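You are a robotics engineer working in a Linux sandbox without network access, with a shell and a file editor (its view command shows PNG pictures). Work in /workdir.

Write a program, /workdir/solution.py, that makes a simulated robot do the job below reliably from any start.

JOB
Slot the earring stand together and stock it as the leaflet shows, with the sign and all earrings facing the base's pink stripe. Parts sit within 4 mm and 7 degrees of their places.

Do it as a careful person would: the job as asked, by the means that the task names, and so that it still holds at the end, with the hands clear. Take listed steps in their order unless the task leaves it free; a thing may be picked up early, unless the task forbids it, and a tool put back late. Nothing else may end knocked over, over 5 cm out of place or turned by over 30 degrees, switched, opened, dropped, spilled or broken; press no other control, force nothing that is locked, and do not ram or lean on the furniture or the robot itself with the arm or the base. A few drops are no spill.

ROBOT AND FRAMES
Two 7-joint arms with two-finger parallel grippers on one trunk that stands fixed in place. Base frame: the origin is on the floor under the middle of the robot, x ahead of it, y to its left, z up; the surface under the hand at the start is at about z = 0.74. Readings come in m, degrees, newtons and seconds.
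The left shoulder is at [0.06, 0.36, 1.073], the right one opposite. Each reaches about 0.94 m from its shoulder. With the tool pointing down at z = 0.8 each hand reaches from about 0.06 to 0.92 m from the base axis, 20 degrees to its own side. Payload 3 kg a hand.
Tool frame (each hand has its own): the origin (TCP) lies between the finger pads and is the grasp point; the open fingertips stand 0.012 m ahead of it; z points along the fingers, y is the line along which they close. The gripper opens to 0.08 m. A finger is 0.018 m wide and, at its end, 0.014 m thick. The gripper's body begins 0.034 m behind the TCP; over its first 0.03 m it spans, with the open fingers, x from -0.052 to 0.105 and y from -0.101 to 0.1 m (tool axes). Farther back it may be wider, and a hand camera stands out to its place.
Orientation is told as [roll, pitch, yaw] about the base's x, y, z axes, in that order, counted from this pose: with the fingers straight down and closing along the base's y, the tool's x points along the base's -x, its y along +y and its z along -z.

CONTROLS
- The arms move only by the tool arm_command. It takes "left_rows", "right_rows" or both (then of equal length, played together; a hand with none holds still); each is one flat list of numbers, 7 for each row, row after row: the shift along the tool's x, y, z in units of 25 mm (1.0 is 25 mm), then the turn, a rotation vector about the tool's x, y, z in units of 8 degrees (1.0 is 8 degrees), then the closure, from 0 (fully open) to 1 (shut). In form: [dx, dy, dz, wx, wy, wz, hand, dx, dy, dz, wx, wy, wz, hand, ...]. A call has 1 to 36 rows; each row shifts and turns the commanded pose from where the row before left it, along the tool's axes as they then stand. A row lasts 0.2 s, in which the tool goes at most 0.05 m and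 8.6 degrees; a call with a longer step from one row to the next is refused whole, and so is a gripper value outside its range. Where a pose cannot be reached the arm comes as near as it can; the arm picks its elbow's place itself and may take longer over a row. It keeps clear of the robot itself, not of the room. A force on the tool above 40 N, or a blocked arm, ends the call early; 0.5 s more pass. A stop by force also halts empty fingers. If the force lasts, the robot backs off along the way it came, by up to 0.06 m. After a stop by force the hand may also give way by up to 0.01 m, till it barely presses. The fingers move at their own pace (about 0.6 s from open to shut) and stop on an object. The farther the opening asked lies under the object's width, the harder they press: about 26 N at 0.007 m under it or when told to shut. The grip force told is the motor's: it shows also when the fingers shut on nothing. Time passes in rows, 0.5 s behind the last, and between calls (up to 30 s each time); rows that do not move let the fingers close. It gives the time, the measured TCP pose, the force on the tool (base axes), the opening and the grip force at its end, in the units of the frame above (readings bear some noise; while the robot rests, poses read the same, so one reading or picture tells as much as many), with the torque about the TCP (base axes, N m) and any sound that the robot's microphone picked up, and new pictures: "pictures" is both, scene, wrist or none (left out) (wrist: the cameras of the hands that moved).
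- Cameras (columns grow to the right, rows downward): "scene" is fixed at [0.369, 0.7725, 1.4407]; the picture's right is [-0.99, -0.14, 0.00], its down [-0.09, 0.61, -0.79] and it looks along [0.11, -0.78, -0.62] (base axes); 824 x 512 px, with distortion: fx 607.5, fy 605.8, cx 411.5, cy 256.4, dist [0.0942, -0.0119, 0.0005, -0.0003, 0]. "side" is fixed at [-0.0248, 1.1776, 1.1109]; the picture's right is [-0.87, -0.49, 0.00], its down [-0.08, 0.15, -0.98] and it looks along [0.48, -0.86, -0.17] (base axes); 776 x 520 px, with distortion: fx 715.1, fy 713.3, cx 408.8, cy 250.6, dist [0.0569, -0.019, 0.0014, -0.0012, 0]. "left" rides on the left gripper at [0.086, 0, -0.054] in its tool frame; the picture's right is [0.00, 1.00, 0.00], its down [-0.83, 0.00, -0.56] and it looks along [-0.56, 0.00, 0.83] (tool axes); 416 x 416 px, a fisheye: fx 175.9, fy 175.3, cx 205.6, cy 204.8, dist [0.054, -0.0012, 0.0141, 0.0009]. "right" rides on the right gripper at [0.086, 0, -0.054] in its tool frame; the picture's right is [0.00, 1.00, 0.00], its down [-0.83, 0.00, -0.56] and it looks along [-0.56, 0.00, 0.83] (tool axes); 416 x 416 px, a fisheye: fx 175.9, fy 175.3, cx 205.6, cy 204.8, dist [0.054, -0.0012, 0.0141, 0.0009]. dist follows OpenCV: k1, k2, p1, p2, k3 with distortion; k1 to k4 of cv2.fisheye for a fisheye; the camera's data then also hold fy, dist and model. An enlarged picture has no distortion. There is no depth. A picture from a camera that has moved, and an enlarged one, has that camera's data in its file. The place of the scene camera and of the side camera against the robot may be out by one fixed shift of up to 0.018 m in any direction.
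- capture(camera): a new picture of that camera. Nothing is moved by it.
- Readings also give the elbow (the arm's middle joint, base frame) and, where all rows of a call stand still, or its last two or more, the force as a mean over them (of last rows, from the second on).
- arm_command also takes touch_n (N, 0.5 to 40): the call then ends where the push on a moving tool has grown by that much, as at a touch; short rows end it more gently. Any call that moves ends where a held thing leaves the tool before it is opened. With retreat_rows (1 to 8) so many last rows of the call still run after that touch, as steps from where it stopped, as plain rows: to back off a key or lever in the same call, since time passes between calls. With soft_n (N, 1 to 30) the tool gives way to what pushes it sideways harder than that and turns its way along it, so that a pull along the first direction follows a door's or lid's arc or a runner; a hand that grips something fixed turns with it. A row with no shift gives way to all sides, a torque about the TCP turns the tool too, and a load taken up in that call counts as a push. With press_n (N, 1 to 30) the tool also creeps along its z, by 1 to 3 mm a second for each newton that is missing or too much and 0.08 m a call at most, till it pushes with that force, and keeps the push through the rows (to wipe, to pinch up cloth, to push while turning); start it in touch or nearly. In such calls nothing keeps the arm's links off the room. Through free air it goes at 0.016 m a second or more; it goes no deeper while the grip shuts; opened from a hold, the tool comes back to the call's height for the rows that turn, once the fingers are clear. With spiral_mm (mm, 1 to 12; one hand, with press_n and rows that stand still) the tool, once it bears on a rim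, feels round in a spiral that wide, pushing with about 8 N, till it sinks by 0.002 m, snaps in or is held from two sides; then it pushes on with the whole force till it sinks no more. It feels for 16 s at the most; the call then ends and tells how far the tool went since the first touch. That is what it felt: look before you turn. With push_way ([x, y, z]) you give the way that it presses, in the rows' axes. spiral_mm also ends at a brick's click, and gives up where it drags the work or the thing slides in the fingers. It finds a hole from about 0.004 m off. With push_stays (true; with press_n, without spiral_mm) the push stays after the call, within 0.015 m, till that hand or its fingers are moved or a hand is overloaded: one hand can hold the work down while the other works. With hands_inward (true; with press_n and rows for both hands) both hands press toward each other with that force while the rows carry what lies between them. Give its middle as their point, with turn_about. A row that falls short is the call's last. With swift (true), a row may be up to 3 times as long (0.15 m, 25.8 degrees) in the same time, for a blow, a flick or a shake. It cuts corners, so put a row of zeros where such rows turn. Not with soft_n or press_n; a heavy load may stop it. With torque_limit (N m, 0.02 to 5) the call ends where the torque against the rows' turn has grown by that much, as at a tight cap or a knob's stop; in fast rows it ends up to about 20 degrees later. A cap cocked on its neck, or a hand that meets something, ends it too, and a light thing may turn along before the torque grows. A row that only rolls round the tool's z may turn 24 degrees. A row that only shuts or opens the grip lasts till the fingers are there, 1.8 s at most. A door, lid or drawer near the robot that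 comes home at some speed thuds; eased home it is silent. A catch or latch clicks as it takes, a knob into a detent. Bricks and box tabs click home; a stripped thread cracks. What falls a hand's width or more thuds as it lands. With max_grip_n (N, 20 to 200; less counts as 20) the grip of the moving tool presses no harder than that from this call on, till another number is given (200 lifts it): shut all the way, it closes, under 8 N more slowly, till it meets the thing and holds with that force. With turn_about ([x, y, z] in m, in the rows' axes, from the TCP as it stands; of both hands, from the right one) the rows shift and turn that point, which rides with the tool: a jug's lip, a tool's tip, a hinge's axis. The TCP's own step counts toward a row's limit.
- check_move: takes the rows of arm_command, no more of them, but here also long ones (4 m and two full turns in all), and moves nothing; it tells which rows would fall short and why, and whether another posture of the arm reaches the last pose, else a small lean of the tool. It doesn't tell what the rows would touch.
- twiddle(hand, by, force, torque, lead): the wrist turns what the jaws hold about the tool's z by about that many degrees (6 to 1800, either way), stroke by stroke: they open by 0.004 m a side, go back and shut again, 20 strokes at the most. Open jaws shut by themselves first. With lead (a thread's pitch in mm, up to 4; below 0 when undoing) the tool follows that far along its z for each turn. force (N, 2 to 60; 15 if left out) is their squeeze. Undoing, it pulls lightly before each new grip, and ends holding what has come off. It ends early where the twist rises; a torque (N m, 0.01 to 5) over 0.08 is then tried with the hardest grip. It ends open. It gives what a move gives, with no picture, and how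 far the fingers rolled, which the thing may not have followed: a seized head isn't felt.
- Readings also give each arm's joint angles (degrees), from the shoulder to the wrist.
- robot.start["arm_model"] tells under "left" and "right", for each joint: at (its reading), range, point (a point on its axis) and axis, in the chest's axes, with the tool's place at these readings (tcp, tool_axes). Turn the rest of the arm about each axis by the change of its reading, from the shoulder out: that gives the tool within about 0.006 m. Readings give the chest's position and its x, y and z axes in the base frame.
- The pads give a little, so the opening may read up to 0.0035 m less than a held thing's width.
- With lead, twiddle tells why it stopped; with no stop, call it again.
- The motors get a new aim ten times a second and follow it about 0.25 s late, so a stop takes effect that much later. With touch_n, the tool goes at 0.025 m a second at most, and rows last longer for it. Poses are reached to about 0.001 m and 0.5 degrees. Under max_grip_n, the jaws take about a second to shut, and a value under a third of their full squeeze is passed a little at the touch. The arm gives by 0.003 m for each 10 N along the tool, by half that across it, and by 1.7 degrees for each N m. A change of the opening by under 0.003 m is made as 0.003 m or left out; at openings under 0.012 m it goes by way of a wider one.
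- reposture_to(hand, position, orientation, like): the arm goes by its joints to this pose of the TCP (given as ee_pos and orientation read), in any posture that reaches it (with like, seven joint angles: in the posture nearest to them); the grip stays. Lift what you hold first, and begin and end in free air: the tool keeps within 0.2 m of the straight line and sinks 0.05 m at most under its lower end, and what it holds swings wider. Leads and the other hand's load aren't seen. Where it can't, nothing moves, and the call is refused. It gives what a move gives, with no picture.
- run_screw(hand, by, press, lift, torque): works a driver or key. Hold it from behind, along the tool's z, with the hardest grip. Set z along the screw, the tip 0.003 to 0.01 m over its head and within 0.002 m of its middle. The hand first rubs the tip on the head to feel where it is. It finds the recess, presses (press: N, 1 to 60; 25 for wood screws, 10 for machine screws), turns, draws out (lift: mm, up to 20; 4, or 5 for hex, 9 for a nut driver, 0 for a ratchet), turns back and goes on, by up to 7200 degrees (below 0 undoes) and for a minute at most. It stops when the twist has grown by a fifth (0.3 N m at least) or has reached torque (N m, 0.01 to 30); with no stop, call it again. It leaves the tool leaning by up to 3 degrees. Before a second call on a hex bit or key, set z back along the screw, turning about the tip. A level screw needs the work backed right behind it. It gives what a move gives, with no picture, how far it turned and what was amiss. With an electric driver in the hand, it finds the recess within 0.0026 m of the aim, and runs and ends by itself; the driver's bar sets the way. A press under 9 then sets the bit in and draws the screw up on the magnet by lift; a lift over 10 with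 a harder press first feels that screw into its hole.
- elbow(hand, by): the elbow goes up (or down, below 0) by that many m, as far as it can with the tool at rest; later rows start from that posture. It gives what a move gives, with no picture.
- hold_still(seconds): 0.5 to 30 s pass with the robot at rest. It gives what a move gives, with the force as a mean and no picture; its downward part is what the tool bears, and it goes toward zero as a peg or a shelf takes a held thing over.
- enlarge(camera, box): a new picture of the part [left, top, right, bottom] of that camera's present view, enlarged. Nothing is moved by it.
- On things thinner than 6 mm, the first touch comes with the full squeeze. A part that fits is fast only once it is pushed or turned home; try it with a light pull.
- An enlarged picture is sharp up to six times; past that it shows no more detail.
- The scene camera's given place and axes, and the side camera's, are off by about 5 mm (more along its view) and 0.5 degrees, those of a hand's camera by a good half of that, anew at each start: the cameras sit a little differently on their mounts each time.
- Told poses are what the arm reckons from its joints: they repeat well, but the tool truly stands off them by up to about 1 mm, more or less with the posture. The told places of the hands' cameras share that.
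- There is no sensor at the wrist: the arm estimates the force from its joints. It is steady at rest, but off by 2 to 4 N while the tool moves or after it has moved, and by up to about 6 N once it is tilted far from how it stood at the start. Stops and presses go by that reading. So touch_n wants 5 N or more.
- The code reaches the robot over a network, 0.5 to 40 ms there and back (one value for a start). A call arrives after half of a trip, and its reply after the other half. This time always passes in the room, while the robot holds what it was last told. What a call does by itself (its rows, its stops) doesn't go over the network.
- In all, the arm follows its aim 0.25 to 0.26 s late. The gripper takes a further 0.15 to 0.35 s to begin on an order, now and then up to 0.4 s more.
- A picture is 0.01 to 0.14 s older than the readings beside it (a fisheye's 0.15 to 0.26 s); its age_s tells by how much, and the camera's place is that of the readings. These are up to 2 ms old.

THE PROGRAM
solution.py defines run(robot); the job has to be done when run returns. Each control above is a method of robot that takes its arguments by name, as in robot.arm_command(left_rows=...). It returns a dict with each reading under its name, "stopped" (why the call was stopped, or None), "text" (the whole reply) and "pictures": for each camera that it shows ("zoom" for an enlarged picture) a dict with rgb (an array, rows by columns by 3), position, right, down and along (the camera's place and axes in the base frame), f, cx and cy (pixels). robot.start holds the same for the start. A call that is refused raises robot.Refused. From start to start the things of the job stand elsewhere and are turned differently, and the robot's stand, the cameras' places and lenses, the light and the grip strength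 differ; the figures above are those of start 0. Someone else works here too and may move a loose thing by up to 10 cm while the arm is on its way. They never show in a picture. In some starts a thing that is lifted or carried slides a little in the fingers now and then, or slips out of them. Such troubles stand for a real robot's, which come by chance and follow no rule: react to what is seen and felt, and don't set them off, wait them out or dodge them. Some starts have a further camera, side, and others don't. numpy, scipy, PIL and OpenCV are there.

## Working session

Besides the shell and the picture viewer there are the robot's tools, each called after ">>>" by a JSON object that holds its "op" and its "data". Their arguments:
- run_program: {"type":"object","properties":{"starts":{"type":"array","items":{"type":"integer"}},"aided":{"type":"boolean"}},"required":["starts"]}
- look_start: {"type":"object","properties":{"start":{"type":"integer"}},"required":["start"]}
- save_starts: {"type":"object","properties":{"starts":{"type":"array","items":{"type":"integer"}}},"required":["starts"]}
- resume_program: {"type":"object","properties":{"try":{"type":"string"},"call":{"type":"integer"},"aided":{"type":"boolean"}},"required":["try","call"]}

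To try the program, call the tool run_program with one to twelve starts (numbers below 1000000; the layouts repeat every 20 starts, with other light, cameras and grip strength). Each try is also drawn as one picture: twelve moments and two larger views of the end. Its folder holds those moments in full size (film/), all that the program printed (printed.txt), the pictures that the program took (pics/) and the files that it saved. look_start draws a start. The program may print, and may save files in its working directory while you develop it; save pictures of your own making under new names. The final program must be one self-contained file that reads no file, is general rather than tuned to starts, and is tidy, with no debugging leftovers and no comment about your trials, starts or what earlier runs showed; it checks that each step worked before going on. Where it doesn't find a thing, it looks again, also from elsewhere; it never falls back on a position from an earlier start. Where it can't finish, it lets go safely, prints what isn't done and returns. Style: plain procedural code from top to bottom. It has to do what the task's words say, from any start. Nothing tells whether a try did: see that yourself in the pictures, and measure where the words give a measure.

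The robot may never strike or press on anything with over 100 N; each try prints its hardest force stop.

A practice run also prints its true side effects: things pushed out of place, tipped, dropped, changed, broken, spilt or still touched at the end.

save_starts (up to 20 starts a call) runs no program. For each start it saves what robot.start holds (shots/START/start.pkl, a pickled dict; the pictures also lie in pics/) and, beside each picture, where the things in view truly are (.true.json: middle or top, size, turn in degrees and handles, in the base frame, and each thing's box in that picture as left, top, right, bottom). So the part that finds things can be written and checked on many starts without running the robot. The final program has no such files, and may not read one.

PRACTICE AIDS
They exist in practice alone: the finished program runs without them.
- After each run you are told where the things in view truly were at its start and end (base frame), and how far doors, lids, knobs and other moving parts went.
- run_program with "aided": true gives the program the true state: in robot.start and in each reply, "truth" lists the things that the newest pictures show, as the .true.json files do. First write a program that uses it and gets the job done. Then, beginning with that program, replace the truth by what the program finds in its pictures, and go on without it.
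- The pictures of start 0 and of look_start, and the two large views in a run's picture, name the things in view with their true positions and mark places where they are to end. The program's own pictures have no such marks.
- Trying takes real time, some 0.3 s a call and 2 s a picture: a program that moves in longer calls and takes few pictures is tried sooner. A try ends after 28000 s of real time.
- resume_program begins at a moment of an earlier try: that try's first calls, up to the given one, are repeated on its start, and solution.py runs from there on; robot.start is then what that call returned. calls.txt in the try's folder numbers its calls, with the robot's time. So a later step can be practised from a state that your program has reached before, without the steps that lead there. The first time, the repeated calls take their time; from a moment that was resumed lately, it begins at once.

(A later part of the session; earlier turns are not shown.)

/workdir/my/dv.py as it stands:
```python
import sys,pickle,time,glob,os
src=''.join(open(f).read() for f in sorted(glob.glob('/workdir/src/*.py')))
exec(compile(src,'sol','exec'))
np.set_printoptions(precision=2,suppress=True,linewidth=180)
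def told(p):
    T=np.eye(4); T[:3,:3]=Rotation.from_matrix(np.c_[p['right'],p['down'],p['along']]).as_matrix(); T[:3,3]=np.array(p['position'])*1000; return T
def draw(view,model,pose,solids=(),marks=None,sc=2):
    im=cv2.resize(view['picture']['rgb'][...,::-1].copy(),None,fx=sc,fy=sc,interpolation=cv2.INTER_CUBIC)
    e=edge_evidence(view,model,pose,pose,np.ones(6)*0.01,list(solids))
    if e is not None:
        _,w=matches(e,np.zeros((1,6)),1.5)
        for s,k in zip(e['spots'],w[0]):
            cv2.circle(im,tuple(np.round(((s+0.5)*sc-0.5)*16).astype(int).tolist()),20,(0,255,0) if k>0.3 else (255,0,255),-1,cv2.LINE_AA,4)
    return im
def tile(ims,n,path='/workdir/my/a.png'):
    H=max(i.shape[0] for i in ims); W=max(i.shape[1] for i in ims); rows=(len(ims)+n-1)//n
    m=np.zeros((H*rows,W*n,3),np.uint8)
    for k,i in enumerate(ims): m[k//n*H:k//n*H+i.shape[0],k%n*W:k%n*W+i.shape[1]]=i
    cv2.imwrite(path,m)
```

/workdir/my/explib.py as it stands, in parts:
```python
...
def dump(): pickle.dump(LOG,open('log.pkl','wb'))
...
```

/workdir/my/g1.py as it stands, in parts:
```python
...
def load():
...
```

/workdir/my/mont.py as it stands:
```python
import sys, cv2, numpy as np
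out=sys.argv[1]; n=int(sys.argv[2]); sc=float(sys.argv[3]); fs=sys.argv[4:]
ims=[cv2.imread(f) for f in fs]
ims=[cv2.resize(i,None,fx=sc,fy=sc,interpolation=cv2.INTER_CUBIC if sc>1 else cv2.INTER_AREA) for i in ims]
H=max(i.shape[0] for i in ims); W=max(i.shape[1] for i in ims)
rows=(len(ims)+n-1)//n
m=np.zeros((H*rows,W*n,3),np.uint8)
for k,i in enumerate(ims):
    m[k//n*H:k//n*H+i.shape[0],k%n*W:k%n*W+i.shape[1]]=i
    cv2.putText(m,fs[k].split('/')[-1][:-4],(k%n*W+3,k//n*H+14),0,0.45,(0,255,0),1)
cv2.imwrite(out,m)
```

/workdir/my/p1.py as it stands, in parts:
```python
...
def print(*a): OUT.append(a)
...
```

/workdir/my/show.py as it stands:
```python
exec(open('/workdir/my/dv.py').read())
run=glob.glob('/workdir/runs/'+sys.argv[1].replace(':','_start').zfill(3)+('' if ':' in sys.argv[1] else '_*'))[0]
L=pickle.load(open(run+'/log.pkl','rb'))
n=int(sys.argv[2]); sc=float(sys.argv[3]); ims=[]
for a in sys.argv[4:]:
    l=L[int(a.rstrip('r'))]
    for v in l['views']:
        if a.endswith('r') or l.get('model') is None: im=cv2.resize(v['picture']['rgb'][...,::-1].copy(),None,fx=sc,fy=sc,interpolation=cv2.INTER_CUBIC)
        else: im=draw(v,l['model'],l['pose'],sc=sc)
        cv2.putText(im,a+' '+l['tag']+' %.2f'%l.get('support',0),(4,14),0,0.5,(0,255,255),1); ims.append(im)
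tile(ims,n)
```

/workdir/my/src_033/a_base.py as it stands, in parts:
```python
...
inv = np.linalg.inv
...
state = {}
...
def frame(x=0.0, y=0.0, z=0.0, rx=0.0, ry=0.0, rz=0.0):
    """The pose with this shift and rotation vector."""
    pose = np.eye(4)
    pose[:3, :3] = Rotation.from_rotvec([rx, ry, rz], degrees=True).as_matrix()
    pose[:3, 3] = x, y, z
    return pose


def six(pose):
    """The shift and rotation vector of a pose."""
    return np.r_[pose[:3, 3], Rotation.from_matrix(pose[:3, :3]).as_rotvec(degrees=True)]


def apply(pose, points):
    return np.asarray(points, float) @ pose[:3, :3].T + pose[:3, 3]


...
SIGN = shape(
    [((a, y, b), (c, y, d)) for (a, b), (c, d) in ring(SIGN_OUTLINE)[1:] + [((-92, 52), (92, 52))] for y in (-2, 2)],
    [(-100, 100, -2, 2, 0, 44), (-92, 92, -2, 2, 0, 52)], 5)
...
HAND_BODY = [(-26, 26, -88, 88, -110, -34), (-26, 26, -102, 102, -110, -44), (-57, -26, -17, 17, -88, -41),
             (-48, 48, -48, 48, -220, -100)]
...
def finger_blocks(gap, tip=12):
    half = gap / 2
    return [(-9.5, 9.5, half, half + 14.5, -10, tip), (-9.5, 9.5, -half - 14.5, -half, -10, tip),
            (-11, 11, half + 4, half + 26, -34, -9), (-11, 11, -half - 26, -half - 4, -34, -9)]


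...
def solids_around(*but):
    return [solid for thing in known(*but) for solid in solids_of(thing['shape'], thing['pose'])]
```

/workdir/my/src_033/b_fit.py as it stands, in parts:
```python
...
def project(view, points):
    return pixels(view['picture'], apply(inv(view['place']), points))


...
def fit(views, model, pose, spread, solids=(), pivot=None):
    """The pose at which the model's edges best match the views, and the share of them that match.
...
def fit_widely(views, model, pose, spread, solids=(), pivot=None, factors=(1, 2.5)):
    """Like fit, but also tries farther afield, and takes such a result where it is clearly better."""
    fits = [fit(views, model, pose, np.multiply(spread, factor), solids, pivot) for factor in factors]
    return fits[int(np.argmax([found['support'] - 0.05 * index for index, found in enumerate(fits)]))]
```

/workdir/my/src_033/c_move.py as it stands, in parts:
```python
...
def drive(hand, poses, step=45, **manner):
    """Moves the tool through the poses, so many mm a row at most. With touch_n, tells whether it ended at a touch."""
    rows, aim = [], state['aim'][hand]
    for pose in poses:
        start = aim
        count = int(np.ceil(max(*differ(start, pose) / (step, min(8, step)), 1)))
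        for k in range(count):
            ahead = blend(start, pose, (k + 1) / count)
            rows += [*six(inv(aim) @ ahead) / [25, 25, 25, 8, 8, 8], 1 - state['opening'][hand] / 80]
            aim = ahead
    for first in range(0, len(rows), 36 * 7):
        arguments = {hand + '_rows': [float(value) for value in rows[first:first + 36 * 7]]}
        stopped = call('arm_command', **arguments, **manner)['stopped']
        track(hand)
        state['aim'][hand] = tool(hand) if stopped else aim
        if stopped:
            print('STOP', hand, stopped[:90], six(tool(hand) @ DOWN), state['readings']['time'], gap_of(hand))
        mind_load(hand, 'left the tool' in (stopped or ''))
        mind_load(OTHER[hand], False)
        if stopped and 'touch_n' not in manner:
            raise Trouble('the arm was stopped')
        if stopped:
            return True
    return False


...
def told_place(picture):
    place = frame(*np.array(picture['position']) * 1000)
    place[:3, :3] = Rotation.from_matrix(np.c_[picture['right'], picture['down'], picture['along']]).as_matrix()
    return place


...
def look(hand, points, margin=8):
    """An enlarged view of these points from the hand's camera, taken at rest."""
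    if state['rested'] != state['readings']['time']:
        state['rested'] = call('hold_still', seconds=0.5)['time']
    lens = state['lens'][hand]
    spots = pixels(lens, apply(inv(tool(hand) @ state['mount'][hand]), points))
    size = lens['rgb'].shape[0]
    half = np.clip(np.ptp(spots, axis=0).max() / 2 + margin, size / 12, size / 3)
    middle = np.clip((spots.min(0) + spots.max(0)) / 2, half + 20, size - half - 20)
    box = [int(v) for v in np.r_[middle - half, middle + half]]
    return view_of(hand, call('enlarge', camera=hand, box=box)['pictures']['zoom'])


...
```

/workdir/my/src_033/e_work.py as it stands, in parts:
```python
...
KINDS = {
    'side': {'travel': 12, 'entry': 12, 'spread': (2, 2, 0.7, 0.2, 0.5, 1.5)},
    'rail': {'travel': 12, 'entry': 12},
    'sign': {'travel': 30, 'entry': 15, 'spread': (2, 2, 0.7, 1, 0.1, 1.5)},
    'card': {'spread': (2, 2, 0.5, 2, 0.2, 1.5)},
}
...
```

View /workdir/my/a.png

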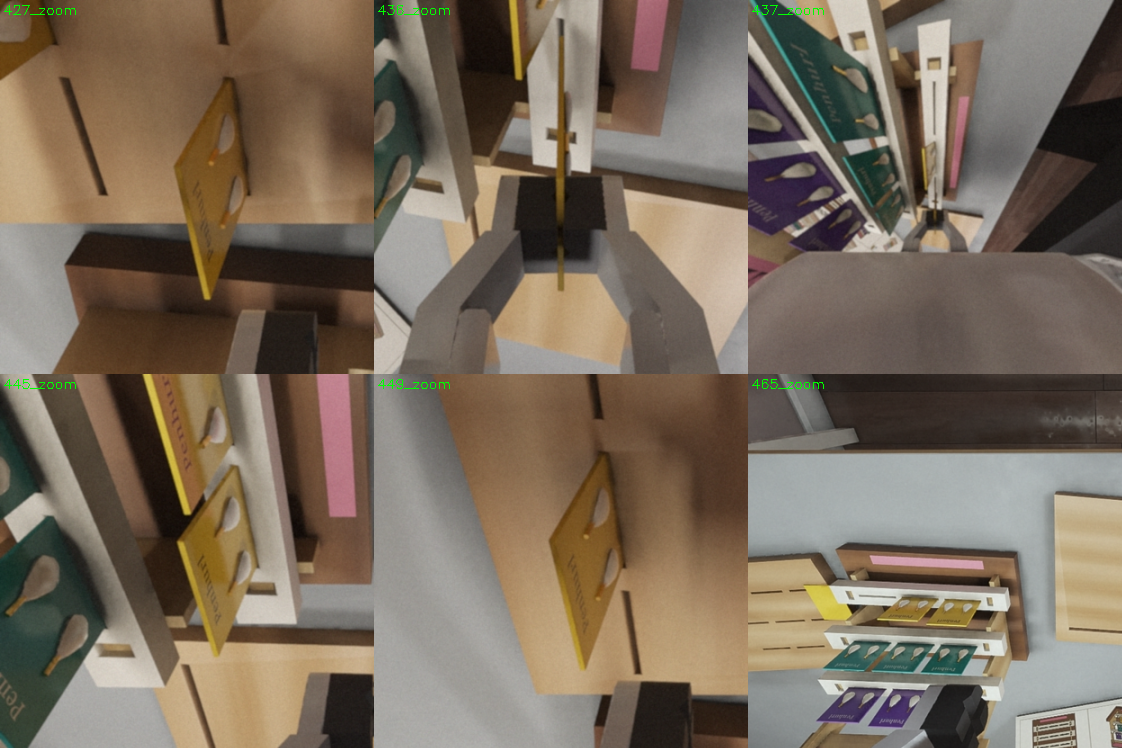

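>>> {"op": "run_program", "data": {"starts": [174,178], "aided": true}}

```text
start 174: the program ran to its end; ended at 564 s after 449 calls; force stops 0; side effects: none; picture: runs/035_start174/film.png
truly, at the start (base frame, m): stand base middle [0.532, -0.006, 0.75], turned -93.0 degrees; stepped side middle [0.566, -0.341, 0.839], turned -86.0 degrees; stepped side middle [0.57, -0.39, 0.839], turned -86.0 degrees; teal display card middle [0.497, -0.183, 0.777], turned -86.0 degrees; purple display card middle [0.501, -0.238, 0.777], turned -86.0 degrees; yellow display card middle [0.505, -0.293, 0.777], turned -86.0 degrees; yellow display card middle [0.547, -0.179, 0.777], turned -86.0 degrees; teal display card middle [0.551, -0.234, 0.777], turned -86.0 degrees; purple display card middle [0.555, -0.289, 0.777], turned -86.0 degrees; purple display card middle [0.597, -0.176, 0.777], turned -86.0 degrees; yellow display card middle [0.601, -0.231, 0.777], turned -86.0 degrees; teal display card middle [0.605, -0.286, 0.777], turned -86.0 degrees; card rail middle [0.421, 0.363, 0.761], turned 91.0 degrees; card rail middle [0.466, 0.279, 0.761], turned -95.0 degrees; card rail middle [0.518, 0.238, 0.761], turned -87.0 degrees; header sign middle [0.575, 0.27, 0.77], turned -95.0 degrees
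truly, at the end (base frame, m): stand base middle [0.532, -0.006, 0.75], turned -93.0 degrees; stepped side middle [0.546, 0.078, 0.841], turned -93.0 degrees; stepped side middle [0.536, -0.092, 0.841], turned -93.0 degrees; teal display card middle [0.528, -0.006, 0.849], turned -93.0 degrees; purple display card middle [0.572, -0.009, 0.884], turned -93.0 degrees; yellow display card middle [0.484, -0.004, 0.814], turned -93.0 degrees; yellow display card middle [0.487, 0.048, 0.814], turned -93.0 degrees; teal display card middle [0.531, 0.045, 0.849], turned -93.0 degrees; purple display card middle [0.576, 0.043, 0.884], turned -93.0 degrees; purple display card middle [0.57, -0.061, 0.884], turned -93.0 degrees; yellow display card middle [0.483, -0.056, 0.814], turned -93.0 degrees; teal display card middle [0.527, -0.058, 0.849], turned -93.0 degrees; card rail middle [0.53, -0.006, 0.822], turned 87.0 degrees; card rail middle [0.572, -0.009, 0.857], turned -93.0 degrees; card rail middle [0.486, -0.004, 0.787], turned -93.0 degrees; header sign middle [0.603, -0.01, 0.931], turned -93.0 degrees

start 178: the program ran to its end; ended at 558 s after 438 calls; force stops 0; side effects: none; picture: runs/035_start178/film.png
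truly, at the start (base frame, m): stand base middle [0.367, -0.098, 0.75], turned -88.0 degrees; stepped side middle [0.45, -0.438, 0.839], turned -78.0 degrees; stepped side middle [0.46, -0.487, 0.839], turned -78.0 degrees; teal display card middle [0.361, -0.291, 0.777], turned -78.0 degrees; purple display card middle [0.372, -0.345, 0.777], turned -78.0 degrees; yellow display card middle [0.383, -0.398, 0.777], turned -78.0 degrees; yellow display card middle [0.41, -0.281, 0.777], turned -78.0 degrees; teal display card middle [0.421, -0.335, 0.777], turned -78.0 degrees; purple display card middle [0.432, -0.388, 0.777], turned -78.0 degrees; purple display card middle [0.459, -0.271, 0.777], turned -78.0 degrees; yellow display card middle [0.47, -0.325, 0.777], turned -78.0 degrees; teal display card middle [0.48, -0.378, 0.777], turned -78.0 degrees; card rail middle [0.354, 0.202, 0.761], turned -97.0 degrees; card rail middle [0.408, 0.196, 0.761], turned -97.0 degrees; card rail middle [0.463, 0.19, 0.761], turned -97.0 degrees; header sign middle [0.517, 0.184, 0.77], turned -97.0 degrees
truly, at the end (base frame, m): stand base middle [0.367, -0.098, 0.75], turned -88.0 degrees; stepped side middle [0.373, -0.013, 0.841], turned -88.0 degrees; stepped side middle [0.379, -0.183, 0.841], turned -88.0 degrees; teal display card middle [0.365, -0.151, 0.849], turned -88.0 degrees; purple display card middle [0.41, -0.149, 0.884], turned -88.0 degrees; yellow display card middle [0.324, -0.152, 0.814], turned -88.0 degrees; yellow display card middle [0.318, -0.049, 0.814], turned -88.0 degrees; teal display card middle [0.362, -0.047, 0.849], turned -88.0 degrees; purple display card middle [0.406, -0.045, 0.884], turned -88.0 degrees; purple display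 card middle [0.408, -0.097, 0.884], turned -88.0 degrees; yellow display card middle [0.32, -0.101, 0.814], turned -88.0 degrees; teal display card middle [0.364, -0.099, 0.849], turned -88.0 degrees; card rail middle [0.321, -0.1, 0.787], turned -88.0 degrees; card rail middle [0.365, -0.098, 0.822], turned -88.0 degrees; card rail middle [0.407, -0.097, 0.857], turned -88.0 degrees; header sign middle [0.439, -0.095, 0.931], turned -88.0 degrees
```

```bash
cd /workdir; awk '$2>290 && $2<400' runs/034_start178/calls.txt | sed 's/ s / /;s/arm_command/arm/;s/hold_still/hs/;s/enlarge/ZOOM/' | tr '\n' ';'; echo; ls runs/034_start178/pics/*.png | sed 's/.*\///;s/_zoom.png//' | sed -n 40,100p | tr '\n' ' '; cat runs/034_start178/pics/$(ls runs/034_start178/pics | grep json | sed -n 60p); grep -n -A14 "PLAN.*sign" runs/035_start178/debug.txt | cut -c1-170
```

```text
231 291.0 arm;232 292.1 arm;233 293.1 hs;234 293.1 ZOOM;235 293.1 ZOOM;236 294.5 arm;237 295.9 arm;238 297.2 arm;239 298.5 arm;240 300.4 arm;241 301.5 arm;242 303.4 arm;243 304.4 hs;244 304.5 ZOOM;245 308.2 arm;246 309.7 arm;247 310.8 elbow;248 312.2 arm;249 313.8 arm;250 315.3 arm;251 316.6 arm;252 317.6 hs;253 317.7 ZOOM;254 318.6 arm;255 319.6 hs;256 319.6 ZOOM;257 320.9 arm;258 322.8 arm;259 324.1 arm;260 325.5 arm;261 326.8 arm;262 328.1 arm;263 329.2 arm;264 330.3 arm;265 334.2 arm;266 335.2 hs;267 335.3 ZOOM;268 335.3 ZOOM;269 336.7 arm;270 338.6 arm;271 339.8 arm;272 341.7 arm;273 342.7 hs;274 342.7 ZOOM;275 348.7 arm;276 349.7 hs;277 349.7 ZOOM;278 350.5 arm;279 352.2 arm;280 353.6 arm;281 354.7 arm;282 356.0 arm;283 359.7 arm;284 360.7 hs;285 360.7 ZOOM;286 360.8 ZOOM;287 362.2 arm;288 363.5 arm;289 366.2 arm;290 366.9 arm;291 367.9 hs;292 367.9 ZOOM;293 368.0 ZOOM;294 369.4 arm;295 372.1 arm;296 373.0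 arm;297 374.0 hs;298 374.0 ZOOM;299 374.1 ZOOM;300 375.5 arm;301 376.8 arm;302 378.1 arm;303 379.4 arm;304 380.7 arm;305 383.3 arm;306 384.2 arm;307 385.2 hs;308 385.2 ZOOM;309 385.3 ZOOM;310 386.7 arm;311 388.0 arm;312 390.6 arm;313 391.4 arm;314 392.4 hs;315 392.4 ZOOM;316 392.4 ZOOM;317 393.9 arm;318 395.2 arm;319 396.5 arm;320 397.8 arm;321 399.1 arm;
194 204 205 216 225 226 227 228 229 230 231 232 233 234 240 245 251 255 258 266 267 277 287 290 302 303 309 313 321 322 329 330 335 336 345 346 353 354 363 364 376 377 378 379 380 381 382 383 388 389 397 398 405 406 411 412 421 422 431 432 441 {"position": [0.3656, -0.1849, 0.9166], "right": [-0.9995, -0.0317, -0.0034], "down": [-0.028, 0.8219, 0.5688], "along": [-0.0153, 0.5686, -0.8224], "f": 121.0, "cx": 259.2, "cy": 259.2, "age_s": 0.16}86:PLAN left sign 0.54 [ 0.  0. 44.  0. -0.  0.] 4 268.6 
87-  43 take 0.62 [ 0.36 -1.35 -0.12  0.27  0.   -0.02]
88-gap 4.0 [-0.3   0.1  -0.03 -0.3   0.2  -0.23] [0.6, 0.6, 0.5]
89-  44 own 0.73 0.73 [ 0.   -0.24 -0.88 -0.   -0.    0.03]
90-  45 stand 0.78 [ 0.19  0.45  0.34  0.13 -0.02 -0.05]
91-   settle 4 [ 0.46  0.24  0.54 -0.18 -0.25  0.07] [ 0.37  0.29 -0.54] [45.2, 13.1, 5.4, 115.3, -1.9, 51.5, -36.6] [0.1, 2.1, 0.3]
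92-   settle 5 [-0.31 -0.48  0.33  0.12  0.15  0.07] [-0.56 -0.22 -0.34] [45.3, 13.4, 5.5, 114.8, -2.0, 52.3, -36.4] [1.4, 2.8, 1.2]
93-   settle 6 [ 0.08 -0.17 -0.36 -0.08 -0.25  0.07] [-0.1  -0.11  0.36] [45.1, 13.1, 5.6, 115.2, -1.9, 51.7, -36.5] [1.1, 2.1, 1.1]
94-settled [ 0.02 -0.03 34.36  0.08 -0.25 -0.07]
95-down False [ 0.01 -0.   -0.04  0.08 -0.25 -0.07] [-0.1, 1.0, 2.0] 296.1
96-  46 stand 0.74 [ 0.04 -0.13  0.27  0.07 -0.02 -0.06]
97-  47 after 0.91 [-0.23  0.54 -0.05  0.45  0.09  0.07]
98-PINK 0.45339713573247226
99-SAVE state9 300.6
100-PLAN right card 0.44 [  0.   0.  55.   0.  -0. 180.] 1.5 300.6 
```

```bash
cd /workdir; p=runs/034_start178/pics; python3 my/mont.py my/a.png 3 0.8 $p/{313,321,322,329,330,335}_zoom.png; python3 my/show.py 035:178 3 0.8 43 44 45; cp my/a.png my/b.png;  python3 my/mont.py my/a.png 3 0.8 $p/{313,321,322,329,330,335}_zoom.png
```

```text
(no output)
```

View /workdir/my/a.png

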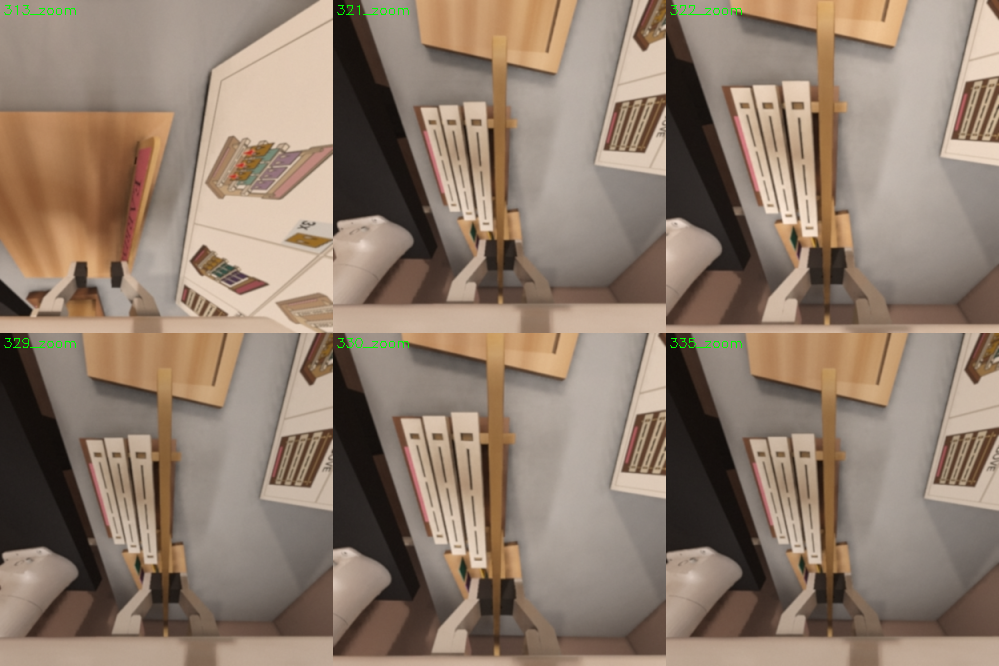

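View /workdir/my/b.png

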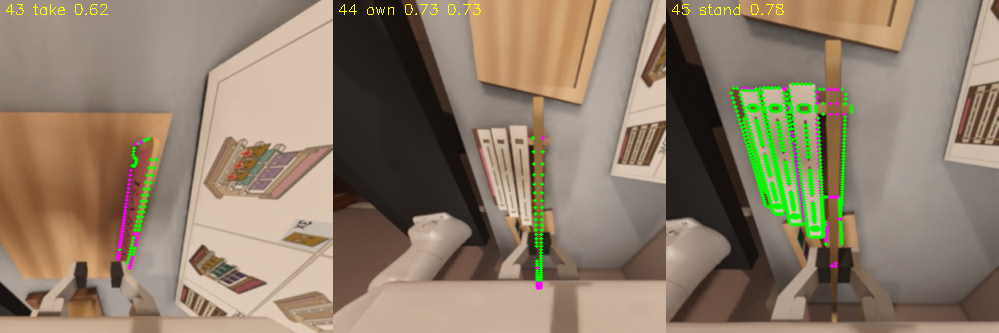

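```bash
cd /workdir; cat my/dv.py; python3 - <<'P'
import json,glob
import numpy as np
for f in sorted(glob.glob('runs/034_start178/pics/*.json')):
    k=int(f.split('/')[-1][:3])
    if 300<k<480:
        j=json.load(open(f)); print(k,j['position'],j['along'],j['f'])
import pickle
L=pickle.load(open('runs/035_start178/log.pkl','rb'))
for i in (43,44,45):
    p=L[i]['views'][0]['picture']; print(i,p['position'],p['along'],p['f'])
P
```

```text
import sys,pickle,time,glob,os
src=''.join(open(f).read() for f in sorted(glob.glob('/workdir/src/*.py')))
exec(compile(src,'sol','exec'))
np.set_printoptions(precision=2,suppress=True,linewidth=180)
def told(p):
    T=np.eye(4); T[:3,:3]=Rotation.from_matrix(np.c_[p['right'],p['down'],p['along']]).as_matrix(); T[:3,3]=np.array(p['position'])*1000; return T
def draw(view,model,pose,solids=(),marks=None,sc=2):
    im=cv2.resize(view['picture']['rgb'][...,::-1].copy(),None,fx=sc,fy=sc,interpolation=cv2.INTER_CUBIC)
    e=edge_evidence(view,model,pose,pose,np.ones(6)*0.01,list(solids))
    if e is not None:
        _,w=matches(e,np.zeros((1,6)),1.5)
        for s,k in zip(e['spots'],w[0]):
            cv2.circle(im,tuple(np.round(((s+0.5)*sc-0.5)*16).astype(int).tolist()),20,(0,255,0) if k>0.3 else (255,0,255),-1,cv2.LINE_AA,4)
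    return im
def tile(ims,n,path='/workdir/my/a.png'):
    H=max(i.shape[0] for i in ims); W=max(i.shape[1] for i in ims); rows=(len(ims)+n-1)//n
    m=np.zeros((H*rows,W*n,3),np.uint8)
    for k,i in enumerate(ims): m[k//n*H:k//n*H+i.shape[0],k%n*W:k%n*W+i.shape[1]]=i
    cv2.imwrite(path,m)
302 [0.4038, -0.0282, 0.9707] [0.0124, -0.3724, -0.928] 162.2
303 [0.4038, -0.0282, 0.9707] [0.0124, -0.3724, -0.928] 170.2
309 [0.364, -0.0266, 0.9883] [0.0101, -0.3767, -0.9263] 97.0
313 [0.4873, 0.2743, 0.8859] [-0.0677, -0.5589, -0.8265] 135.9
321 [0.4323, -0.0088, 1.0546] [0.0228, -0.5562, -0.8307] 158.5
322 [0.4323, -0.0088, 1.0546] [0.0228, -0.5562, -0.8307] 191.4
329 [0.4342, -0.0087, 1.0541] [0.02, -0.556, -0.8309] 158.5
330 [0.4342, -0.0087, 1.0541] [0.02, -0.556, -0.8309] 191.1
335 [0.4339, -0.009, 1.0535] [0.0218, -0.5589, -0.8289] 158.5
336 [0.4338, -0.009, 1.0535] [0.0218, -0.5589, -0.8289] 188.6
345 [0.4343, -0.0094, 1.0545] [0.0213, -0.5518, -0.8337] 157.8
346 [0.4343, -0.0094, 1.0545] [0.0212, -0.5518, -0.8337] 190.4
353 [0.4342, -0.0093, 1.0544] [0.0212, -0.5519, -0.8337] 157.8
354 [0.4342, -0.0093, 1.0544] [0.0212, -0.5519, -0.8337] 190.4
363 [0.4349, -0.0095, 1.0541] [0.0199, -0.554, -0.8322] 158.5
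364 [0.4349, -0.0095, 1.0541] [0.0199, -0.554, -0.8322] 188.6
376 [0.2694, 0.2295, 1.1888] [0.5646, -0.0003, -0.8254] 395.9
377 [0.2694, 0.2295, 1.1888] [0.5646, -0.0003, -0.8254] 405.5
378 [0.2802, -0.2893, 1.1147] [0.5626, 0.0044, -0.8267] 308.6
379 [0.2802, -0.2893, 1.1147] [0.5626, 0.0044, -0.8267] 371.3
380 [0.2694, 0.2295, 1.1888] [0.5646, -0.0003, -0.8254] 298.4
381 [0.2801, -0.2893, 1.1147] [0.5626, 0.0044, -0.8266] 280.6
382 [0.2694, 0.2295, 1.1887] [0.5646, -0.0003, -0.8254] 408.1
383 [0.2801, -0.2893, 1.1147] [0.5626, 0.0044, -0.8266] 369.5
388 [0.4354, -0.0102, 1.0531] [0.018, -0.5555, -0.8314] 158.5
389 [0.4354, -0.0102, 1.0531] [0.018, -0.5555, -0.8314] 187.5
397 [0.4324, -0.0092, 1.0548] [0.029, -0.5522, -0.8332] 120.5
398 [0.4324, -0.0092, 1.0548] [0.029, -0.5522, -0.8332] 190.4
405 [0.434, -0.0089, 1.0543] [0.0222, -0.5595, -0.8286] 157.8
406 [0.434, -0.0089, 1.0543] [0.0222, -0.5595, -0.8286] 189.7
411 [0.4329, -0.0086, 1.0533] [0.0264, -0.557, -0.8301] 157.7
412 [0.4329, -0.0086, 1.0533] [0.0264, -0.557, -0.8301] 189.3
421 [0.4329, -0.0086, 1.0541] [0.0258, -0.5563, -0.8306] 157.8
422 [0.4329, -0.0086, 1.0541] [0.0258, -0.5563, -0.8306] 190.4
431 [0.4339, -0.0092, 1.0549] [0.019, -0.5569, -0.8304] 158.5
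432 [0.434, -0.0092, 1.0549] [0.019, -0.5569, -0.8304] 190.4
441 [0.2684, 0.2291, 1.1901] [0.5662, 0.0009, -0.8243] 395.1
442 [0.2684, 0.2291, 1.1901] [0.5662, 0.0009, -0.8243] 409.4
443 [0.2782, -0.2885, 1.1148] [0.5624, 0.0045, -0.8269] 311.0
444 [0.2782, -0.2885, 1.1148] [0.5624, 0.0045, -0.8269] 374.1
445 [0.2684, 0.2291, 1.1902] [0.5662, 0.0009, -0.8243] 298.4
446 [0.2782, -0.2885, 1.1148] [0.5624, 0.0045, -0.8269] 279.5
447 [0.2684, 0.2291, 1.1902] [0.5662, 0.0009, -0.8243] 408.1
448 [0.2782, -0.2885, 1.1148] [0.5624, 0.0045, -0.8268] 370.6
453 [0.4338, -0.0091, 1.0535] [0.0177, -0.5567, -0.8305] 158.5
454 [0.4338, -0.0091, 1.0535] [0.0177, -0.5567, -0.8305] 193.9
464 [0.4336, -0.0094, 1.055] [0.0183, -0.5507, -0.8345] 120.6
465 [0.4336, -0.0094, 1.055] [0.0182, -0.5507, -0.8345] 191.5
473 [0.4334, -0.0095, 1.0542] [0.0253, -0.5548, -0.8316] 157.8
474 [0.4334, -0.0095, 1.0542] [0.0253, -0.5548, -0.8316] 188.6
43 [0.4868 0.2741 0.8862] [-0.059  -0.5562 -0.8289] 135.9
44 [ 0.4343 -0.0112  1.0528] [ 0.0243 -0.5553 -0.8313] 120.5
45 [ 0.4343 -0.0112  1.0528] [ 0.0243 -0.5553 -0.8313] 185.1
```

```bash
cd /workdir; grep -n "SAVE" runs/035_start178/debug.txt | tr '\n' ' '; sed -n '/^def check_hold/,/^def locate_stand/p' src/e_work.py | grep -n "note\|print"; cat > my/s2.py <<'P'
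exec(open('/workdir/my/dv.py').read())
import json
state.update(pickle.load(open('runs/035_start178/state8.pkl','rb')))
def load(run,k,hand):
    j=json.load(open('runs/%s/pics/%03d_zoom.json'%(run,k))); j['rgb']=cv2.imread('runs/%s/pics/%03d_zoom.png'%(run,k))[...,::-1].copy()
    pose=told_place(j)@inv(state['mount'][hand])
    return {'picture':j,'place':told_place(j)@state['lens error'][hand],'solids':[(pose,HAND_BODY+finger_blocks(4))],'tool':pose}
L=pickle.load(open('runs/035_start178/log.pkl','rb'))
sign=[t for t in state['things'] if t['kind']=='sign'][0]
v=load('034_start178',313,'left'); v['solids']=[(v['tool'],HAND_BODY+finger_blocks(22))]
f=fit_widely([v],SIGN,sign['pose'],KINDS['sign']['spread'],solids_around(sign))
print('take',f['support'],six(inv(sign['pose'])@f['pose']), 'ok run', six(inv(sign['pose'])@L[43]['pose']))
# re-render both hold pictures into the same virtual camera
def rect(v):
    xs=np.linspace(-0.12,0.12,240); ys=np.linspace(-1.35,1.0,900)
    X,Y=np.meshgrid(xs,ys)
    cam=v['tool']@state['mount']['left']@state['lens error']['left']
    P=apply(cam,np.stack([X,Y,np.ones_like(X)],-1).reshape(-1,3)*100)
    s=project(v,P).reshape(900,240,2).astype(np.float32)
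    return cv2.remap(v['picture']['rgb'][...,::-1].copy(),s[...,0],s[...,1],cv2.INTER_CUBIC)
ims=[rect(L[44]['views'][0])]+[rect(load('034_start178',k,'left')) for k in (321,329,363,397)]
tile(ims,5)
P
python3 my/s2.py
```

```text
40:SAVE state14 141.2 51:SAVE state13 166.5 62:SAVE state12 205.2 74:SAVE state11 237.9 85:SAVE state10 268.6 99:SAVE state9 300.6 110:SAVE state8 333.2 121:SAVE state7 356.1 132:SAVE state6 382.0 144:SAVE state5 413.4 155:SAVE state4 438.1 166:SAVE state3 463.2 177:SAVE state2 486.5 195:SAVE state1 516.4 209:SAVE state0 548.5 210:SAVE state 548.5 26:    note('own %.2f' % across['support'], [view], model, found, view['tool'] @ hold, pivot)
take 0.0 [ 0.  0.  0. -0. -0. -0.] ok run [-277.67   85.44 -163.2    -0.07   -0.11   -8.36]
```

View /workdir/my/a.png

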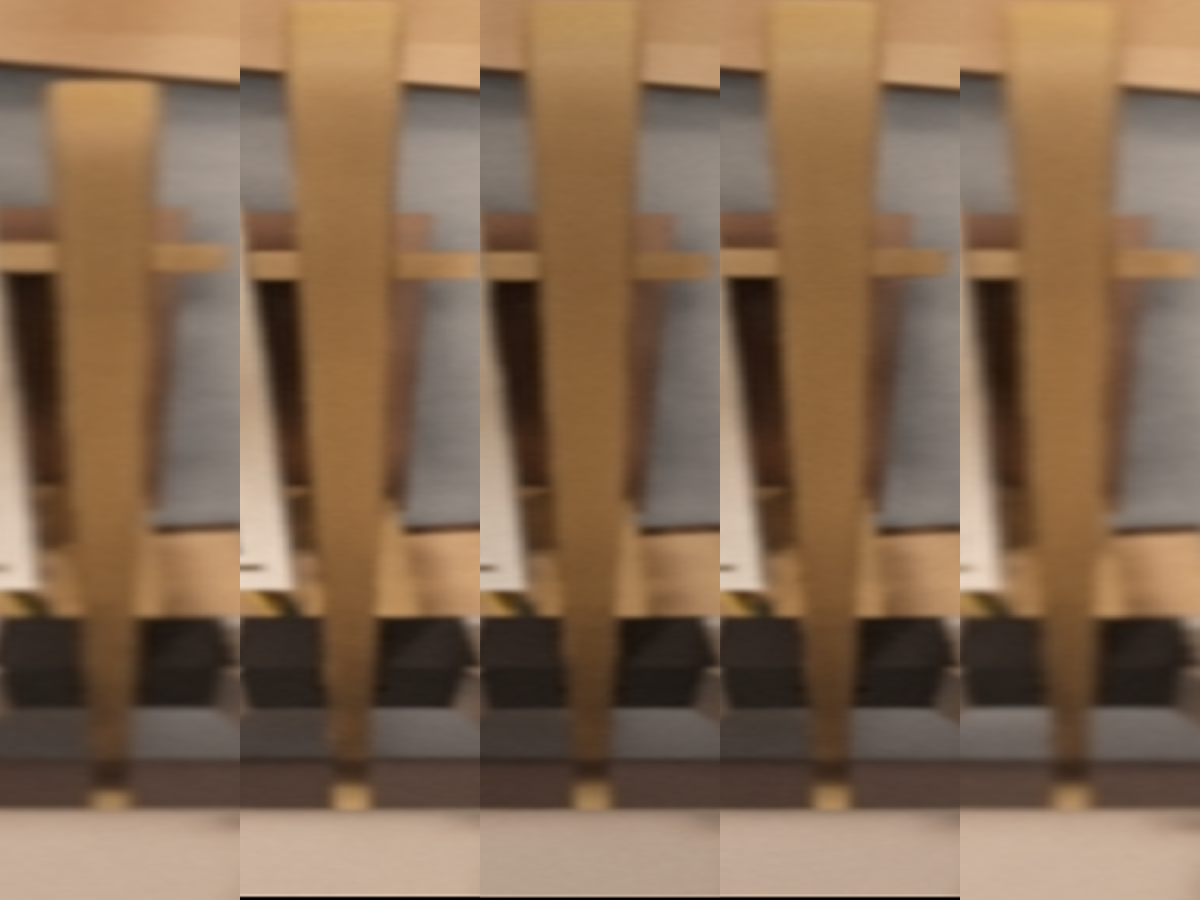

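```bash
cd /workdir; python3 - <<'P'
s=open('my/s2.py').read().replace('state8','state10')
s=s[:s.index('# re-render')]+'''
print(six(inv(L[43]['prior'])@L[43]['pose']), six(inv(L[43]['prior'])@sign['pose']))
ims=[draw(v,SIGN,f['pose'],sc=4),draw(L[43]['views'][0],SIGN,L[43]['pose'],sc=4),draw(v,SIGN,L[43]['pose'],sc=4)]
tile([i[600:1450,560:960] for i in ims],3)
for dx in (-8,-6,-4,-2,0,2,4,6,8):
    g=fit([v],SIGN,L[43]['pose']@frame(dx),(0.3,1,0.5,1,0.1,1),solids_around(sign)); g2=fit(L[43]['views'],SIGN,L[43]['pose']@frame(dx),(0.3,1,0.5,1,0.1,1),solids_around(sign))
    print(dx,round(g['support'],2),six(inv(L[43]['pose'])@g['pose']),round(g2['support'],2),six(inv(L[43]['pose'])@g2['pose']))
'''
open('my/s3.py','w').write(s)
P
python3 my/s3.py
```

```text
take 0.633766739069593 [ 6.13 -2.15  0.46 -0.2   0.   -0.02] ok run [ 0.36 -1.35 -0.12  0.27  0.   -0.02]
[ 0.36 -1.35 -0.12  0.27  0.   -0.02] [ 0.  0.  0.  0.  0. -0.]
-8 0.22 [-7.88 -0.44  0.02 -0.38  0.01  0.13] 0.2 [-7.89 -0.49  0.04 -0.53  0.01  0.06]
-6 0.09 [-6.02 -0.29  0.04 -0.17  0.    0.06] 0.08 [-6.   -0.31  0.04 -0.36  0.    0.06]
-4 0.25 [-3.93 -0.15  0.   -0.04  0.    0.04] 0.25 [-4.02 -0.22  0.04 -0.19  0.   -0.  ]
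-2 0.34 [-2.02 -0.2   0.02 -0.07  0.    0.04] 0.27 [-1.96 -0.12  0.02 -0.09  0.   -0.01]
0 0.55 [-0.02 -0.2   0.   -0.1   0.    0.04] 0.62 [-0.   -0.01 -0.02 -0.01  0.   -0.01]
2 0.13 [ 2.02 -0.27  0.03 -0.15  0.    0.05] 0.11 [ 2.01 -0.16  0.05 -0.11  0.   -0.02]
4 0.3 [ 3.96 -0.22  0.03 -0.08  0.    0.03] 0.25 [ 4.05 -0.2   0.04 -0.21  0.    0.02]
6 0.63 [ 5.81 -0.31  0.08 -0.17 -0.01  0.02] 0.6 [ 5.86 -0.71  0.12 -0.7  -0.    0.  ]
8 0.23 [ 7.99 -0.03  0.02  0.16  0.   -0.02] 0.1 [ 8.01 -0.6   0.05 -0.66  0.01  0.02]
```

View /workdir/my/a.png

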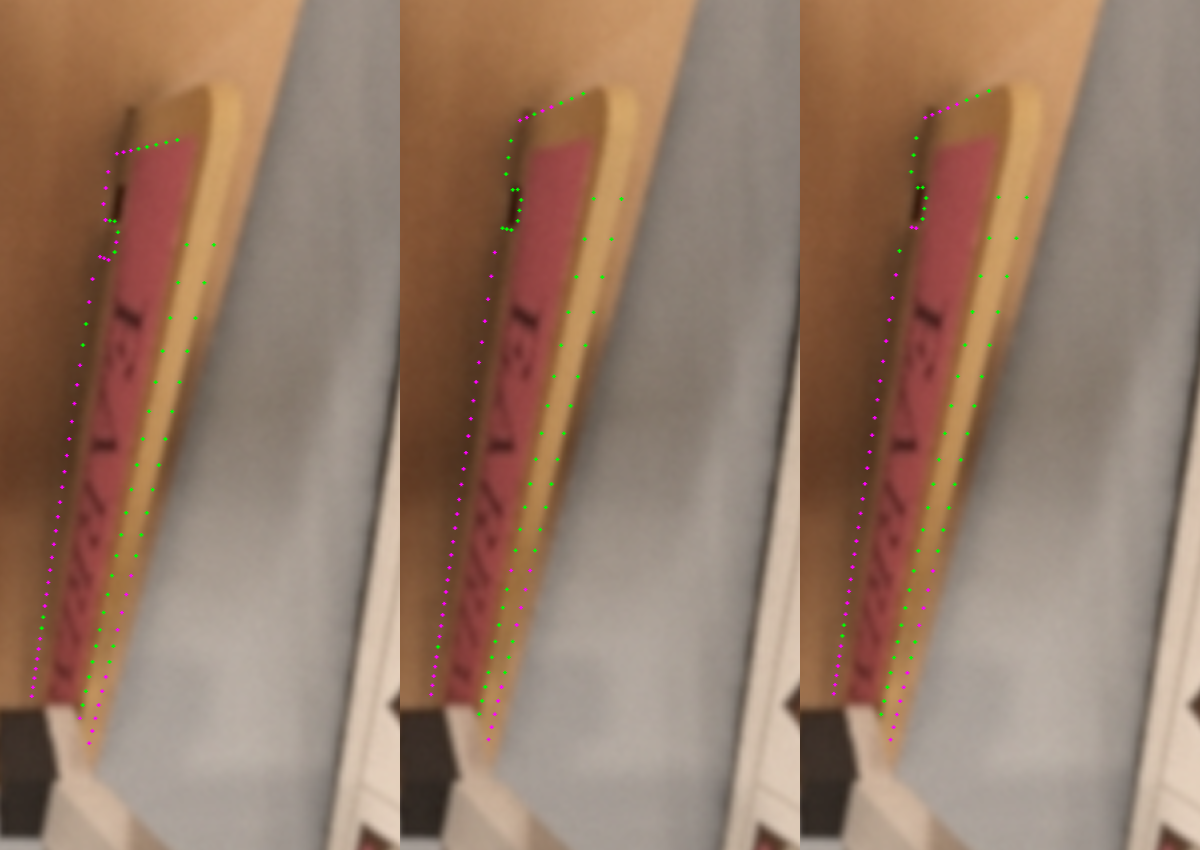

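```bash
cd /workdir; python3 - <<'P'
import re,glob
import numpy as np
S={};drops=[];nr=0
for d in sorted(glob.glob('runs/0[23]*_*')):
    try: lines=open(d+'/debug.txt').read().split('\n')
    except: continue
    if any('INJECT' in l for l in lines) or sum(l.startswith('PLAN') for l in lines)<10: continue
    nr+=1;k='';n=0
    for l in lines:
        if l.startswith('PLAN'): k=l.split()[2]; n+=1; first=True
        m=re.match(r'\s+(\d+) own .*\[(.*)\]',l)
        if m and first:
            first=False; v=[float(x) for x in m.group(2).split()]; S.setdefault(k,[]).append((v[2],v[0],v[4],d[5:],n))
        if l.startswith('TROUBLE') and 'slipped' in l: drops.append((d[5:],k,n))
print(nr,'runs',drops)
for k,v in S.items():
    z=np.array([a[0] for a in v]); print(k,len(z),np.sort(z)[-14:].round(1),np.sort(z)[:4].round(1))
P
```

```text
26 runs [('031_start159', 'side', 2)]
side 52 [-0.2 -0.2 -0.2 -0.2 -0.1 -0.1 -0.1 -0.  -0.   0.   0.1  0.1  0.1  0.4] [-1.5 -1.4 -1.  -0.9]
rail 76 [0.2 0.2 0.2 0.2 0.3 0.3 0.4 0.5 0.5 0.7 0.7 0.8 1.2 3.5] [-2.  -1.6 -0.9 -0.9]
sign 25 [-0.5 -0.4 -0.1 -0.1  0.   0.1  0.2  0.2  0.2  0.4  0.4  0.5  1.5  1.5] [-3.6 -1.3 -1.1 -1.1]
card 231 [2.5 2.6 2.8 2.8 2.9 3.  3.1 3.6 3.9 4.  4.8 5.2 6.  6.3] [-0.7 -0.6 -0.6 -0.6]
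```

```bash
cd /workdir
cat > my/s4.py <<'P'
exec(open('/workdir/my/dv.py').read())
out=[]
for d in sorted(glob.glob('runs/0[23]*_*')):
    try: L=pickle.load(open(d+'/log.pkl','rb'))
    except Exception: continue
    for i,l in enumerate(L):
        m=l.get('model')
        if m is not None and len(m['points'])==len(SIGN['points']) and np.allclose(m['points'],SIGN['points']) and l['tag'].split()[0] in('take','own','after'):
            out.append({**l,'run':d[5:],'i':i})
pickle.dump(out,open('my/signs.pkl','wb'))
from collections import Counter
print(Counter(l['tag'].split()[0] for l in out))
for l in out:
    if l['tag'].startswith('take'):
        print(l['run'],l['i'],len(l['views']),round(l['support'],2),six(inv(l['prior'])@l['pose'])[:3], apply(inv(l['pose']),l['views'][0]['place'][:3,3]).round())
P
python3 my/s4.py
```

```text
Counter({'take': 46, 'own': 36, 'after': 35})
020_start73 46 1 0.69 [-0.34  0.69  0.02] [-86. -42. 142.]
020_start88 43 1 0.68 [-0.21  0.17  0.02] [-88. -39. 140.]
021_start101 60 1 0.78 [ 0.61 -1.11 -0.14] [-91. -43. 144.]
021_start101 77 2 0.64 [0.11 0.57 0.42] [-152.  238.  -25.]
021_start101 78 2 0.84 [ 0.95  0.08 -1.07] [-19. -49. 166.]
021_start101 90 2 0.87 [-0.2   1.46 -0.49] [ 14.  44. 180.]
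021_start109 60 1 0.78 [-0.4  -0.27 -0.07] [-86. -39. 144.]
021_start109 66 2 0.7 [ 0.62  0.34 -0.59] [ 19. 123. -12.]
021_start109 67 2 0.77 [ 1.19  1.65 -0.06] [158.  42. 150.]
021_start114 54 1 0.71 [ 0.07  0.07 -0.02] [-87. -40. 142.]
021_start114 60 2 0.76 [ 0.13 -0.24  0.12] [-37. -41. 178.]
022_start100 60 1 0.8 [0.47 4.34 0.15] [-84. -46. 137.]
022_start100 66 2 0.8 [0.19 0.91 0.12] [-147.  102.   66.]
022_start100 67 2 0.73 [-0.81 -0.13 -0.8 ] [132.  42. 143.]
022_start103 69 1 0.72 [-0.37  1.52  0.07] [-85. -42. 141.]
022_start116 60 1 0.73 [-0.11  0.85  0.23] [-142.  -41.  104.]
022_start116 66 2 0.65 [ 0.18 -0.25  0.27] [-118.  103.   66.]
022_start116 67 2 0.81 [ 0.43 -0.33 -0.4 ] [156.  37. 137.]
023_start103 9 2 0.83 [-0.2  -0.75 -0.1 ] [ 41. -86.  68.]
023_start103 10 2 0.81 [ 0.16 -0.46 -0.9 ] [-31. -37. 190.]
024_start111 45 1 0.82 [-1.11  0.53 -0.23] [ 66. -41. 163.]
025_start118 14 1 0.58 [-0.13  0.59 -0.06] [-85. -37. 145.]
028_start107 5 1 0.83 [-0.34 -0.08 -0.2 ] [-85. -41. 141.]
029_start123 43 1 0.73 [ 0.73  0.96 -0.14] [-87. -39. 142.]
029_start126 43 1 0.79 [0.52 2.38 0.01] [-86. -47. 138.]
029_start128 45 1 0.77 [ 0.08  1.28 -0.12] [-89. -40. 144.]
029_start131 52 1 0.77 [2.68 4.33 0.12] [ 61. -42. 161.]
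029_start133 44 1 0.75 [ 0.1   0.15 -0.13] [-86. -41. 148.]
029_start138 51 1 0.71 [0.01 2.43 0.28] [-87. -45. 143.]
031_start142 52 1 0.68 [ 0.81  0.77 -0.01] [-87. -40. 140.]
031_start144 43 1 0.69 [0.8  0.98 0.09] [-81. -43. 138.]
031_start145 43 1 0.69 [ 0.62 -0.45 -0.05] [-108.  -41.  138.]
031_start147 43 1 0.73 [ 0.05  0.19 -0.13] [-84. -40. 140.]
031_start152 51 1 0.73 [0.65 2.24 0.16] [-104.  -41.  119.]
031_start156 43 1 0.78 [ 0.56  2.22 -0.19] [-151.  -44.  106.]
031_start157 43 1 0.89 [ 1.09  1.04 -0.17] [-131.  -41.  120.]
032_start140 43 1 0.74 [ 0.87  0.31 -0.13] [-88. -39. 145.]
032_start141 43 1 0.74 [0.29 3.51 0.12] [-85. -41. 137.]
032_start149 43 1 0.69 [ 0.59  0.3  -0.2 ] [-86. -37. 146.]
032_start150 43 1 0.67 [ 0.28 -0.39 -0.14] [-86. -39. 141.]
032_start152 43 1 0.75 [0.6  1.34 0.04] [-104.  -38.  120.]
032_start154 43 1 0.64 [-1.13  1.1   0.25] [-85. -41. 140.]
032_start155 43 1 0.83 [0.38 3.14 0.35] [-85. -45. 142.]
032_start159 43 1 0.68 [0.56 0.94 0.  ] [-87. -40. 140.]
035_start174 43 1 0.8 [-0.26  0.71 -0.18] [-82. -40. 141.]
035_start178 43 1 0.62 [ 0.36 -1.35 -0.12] [-87. -39. 146.]
```

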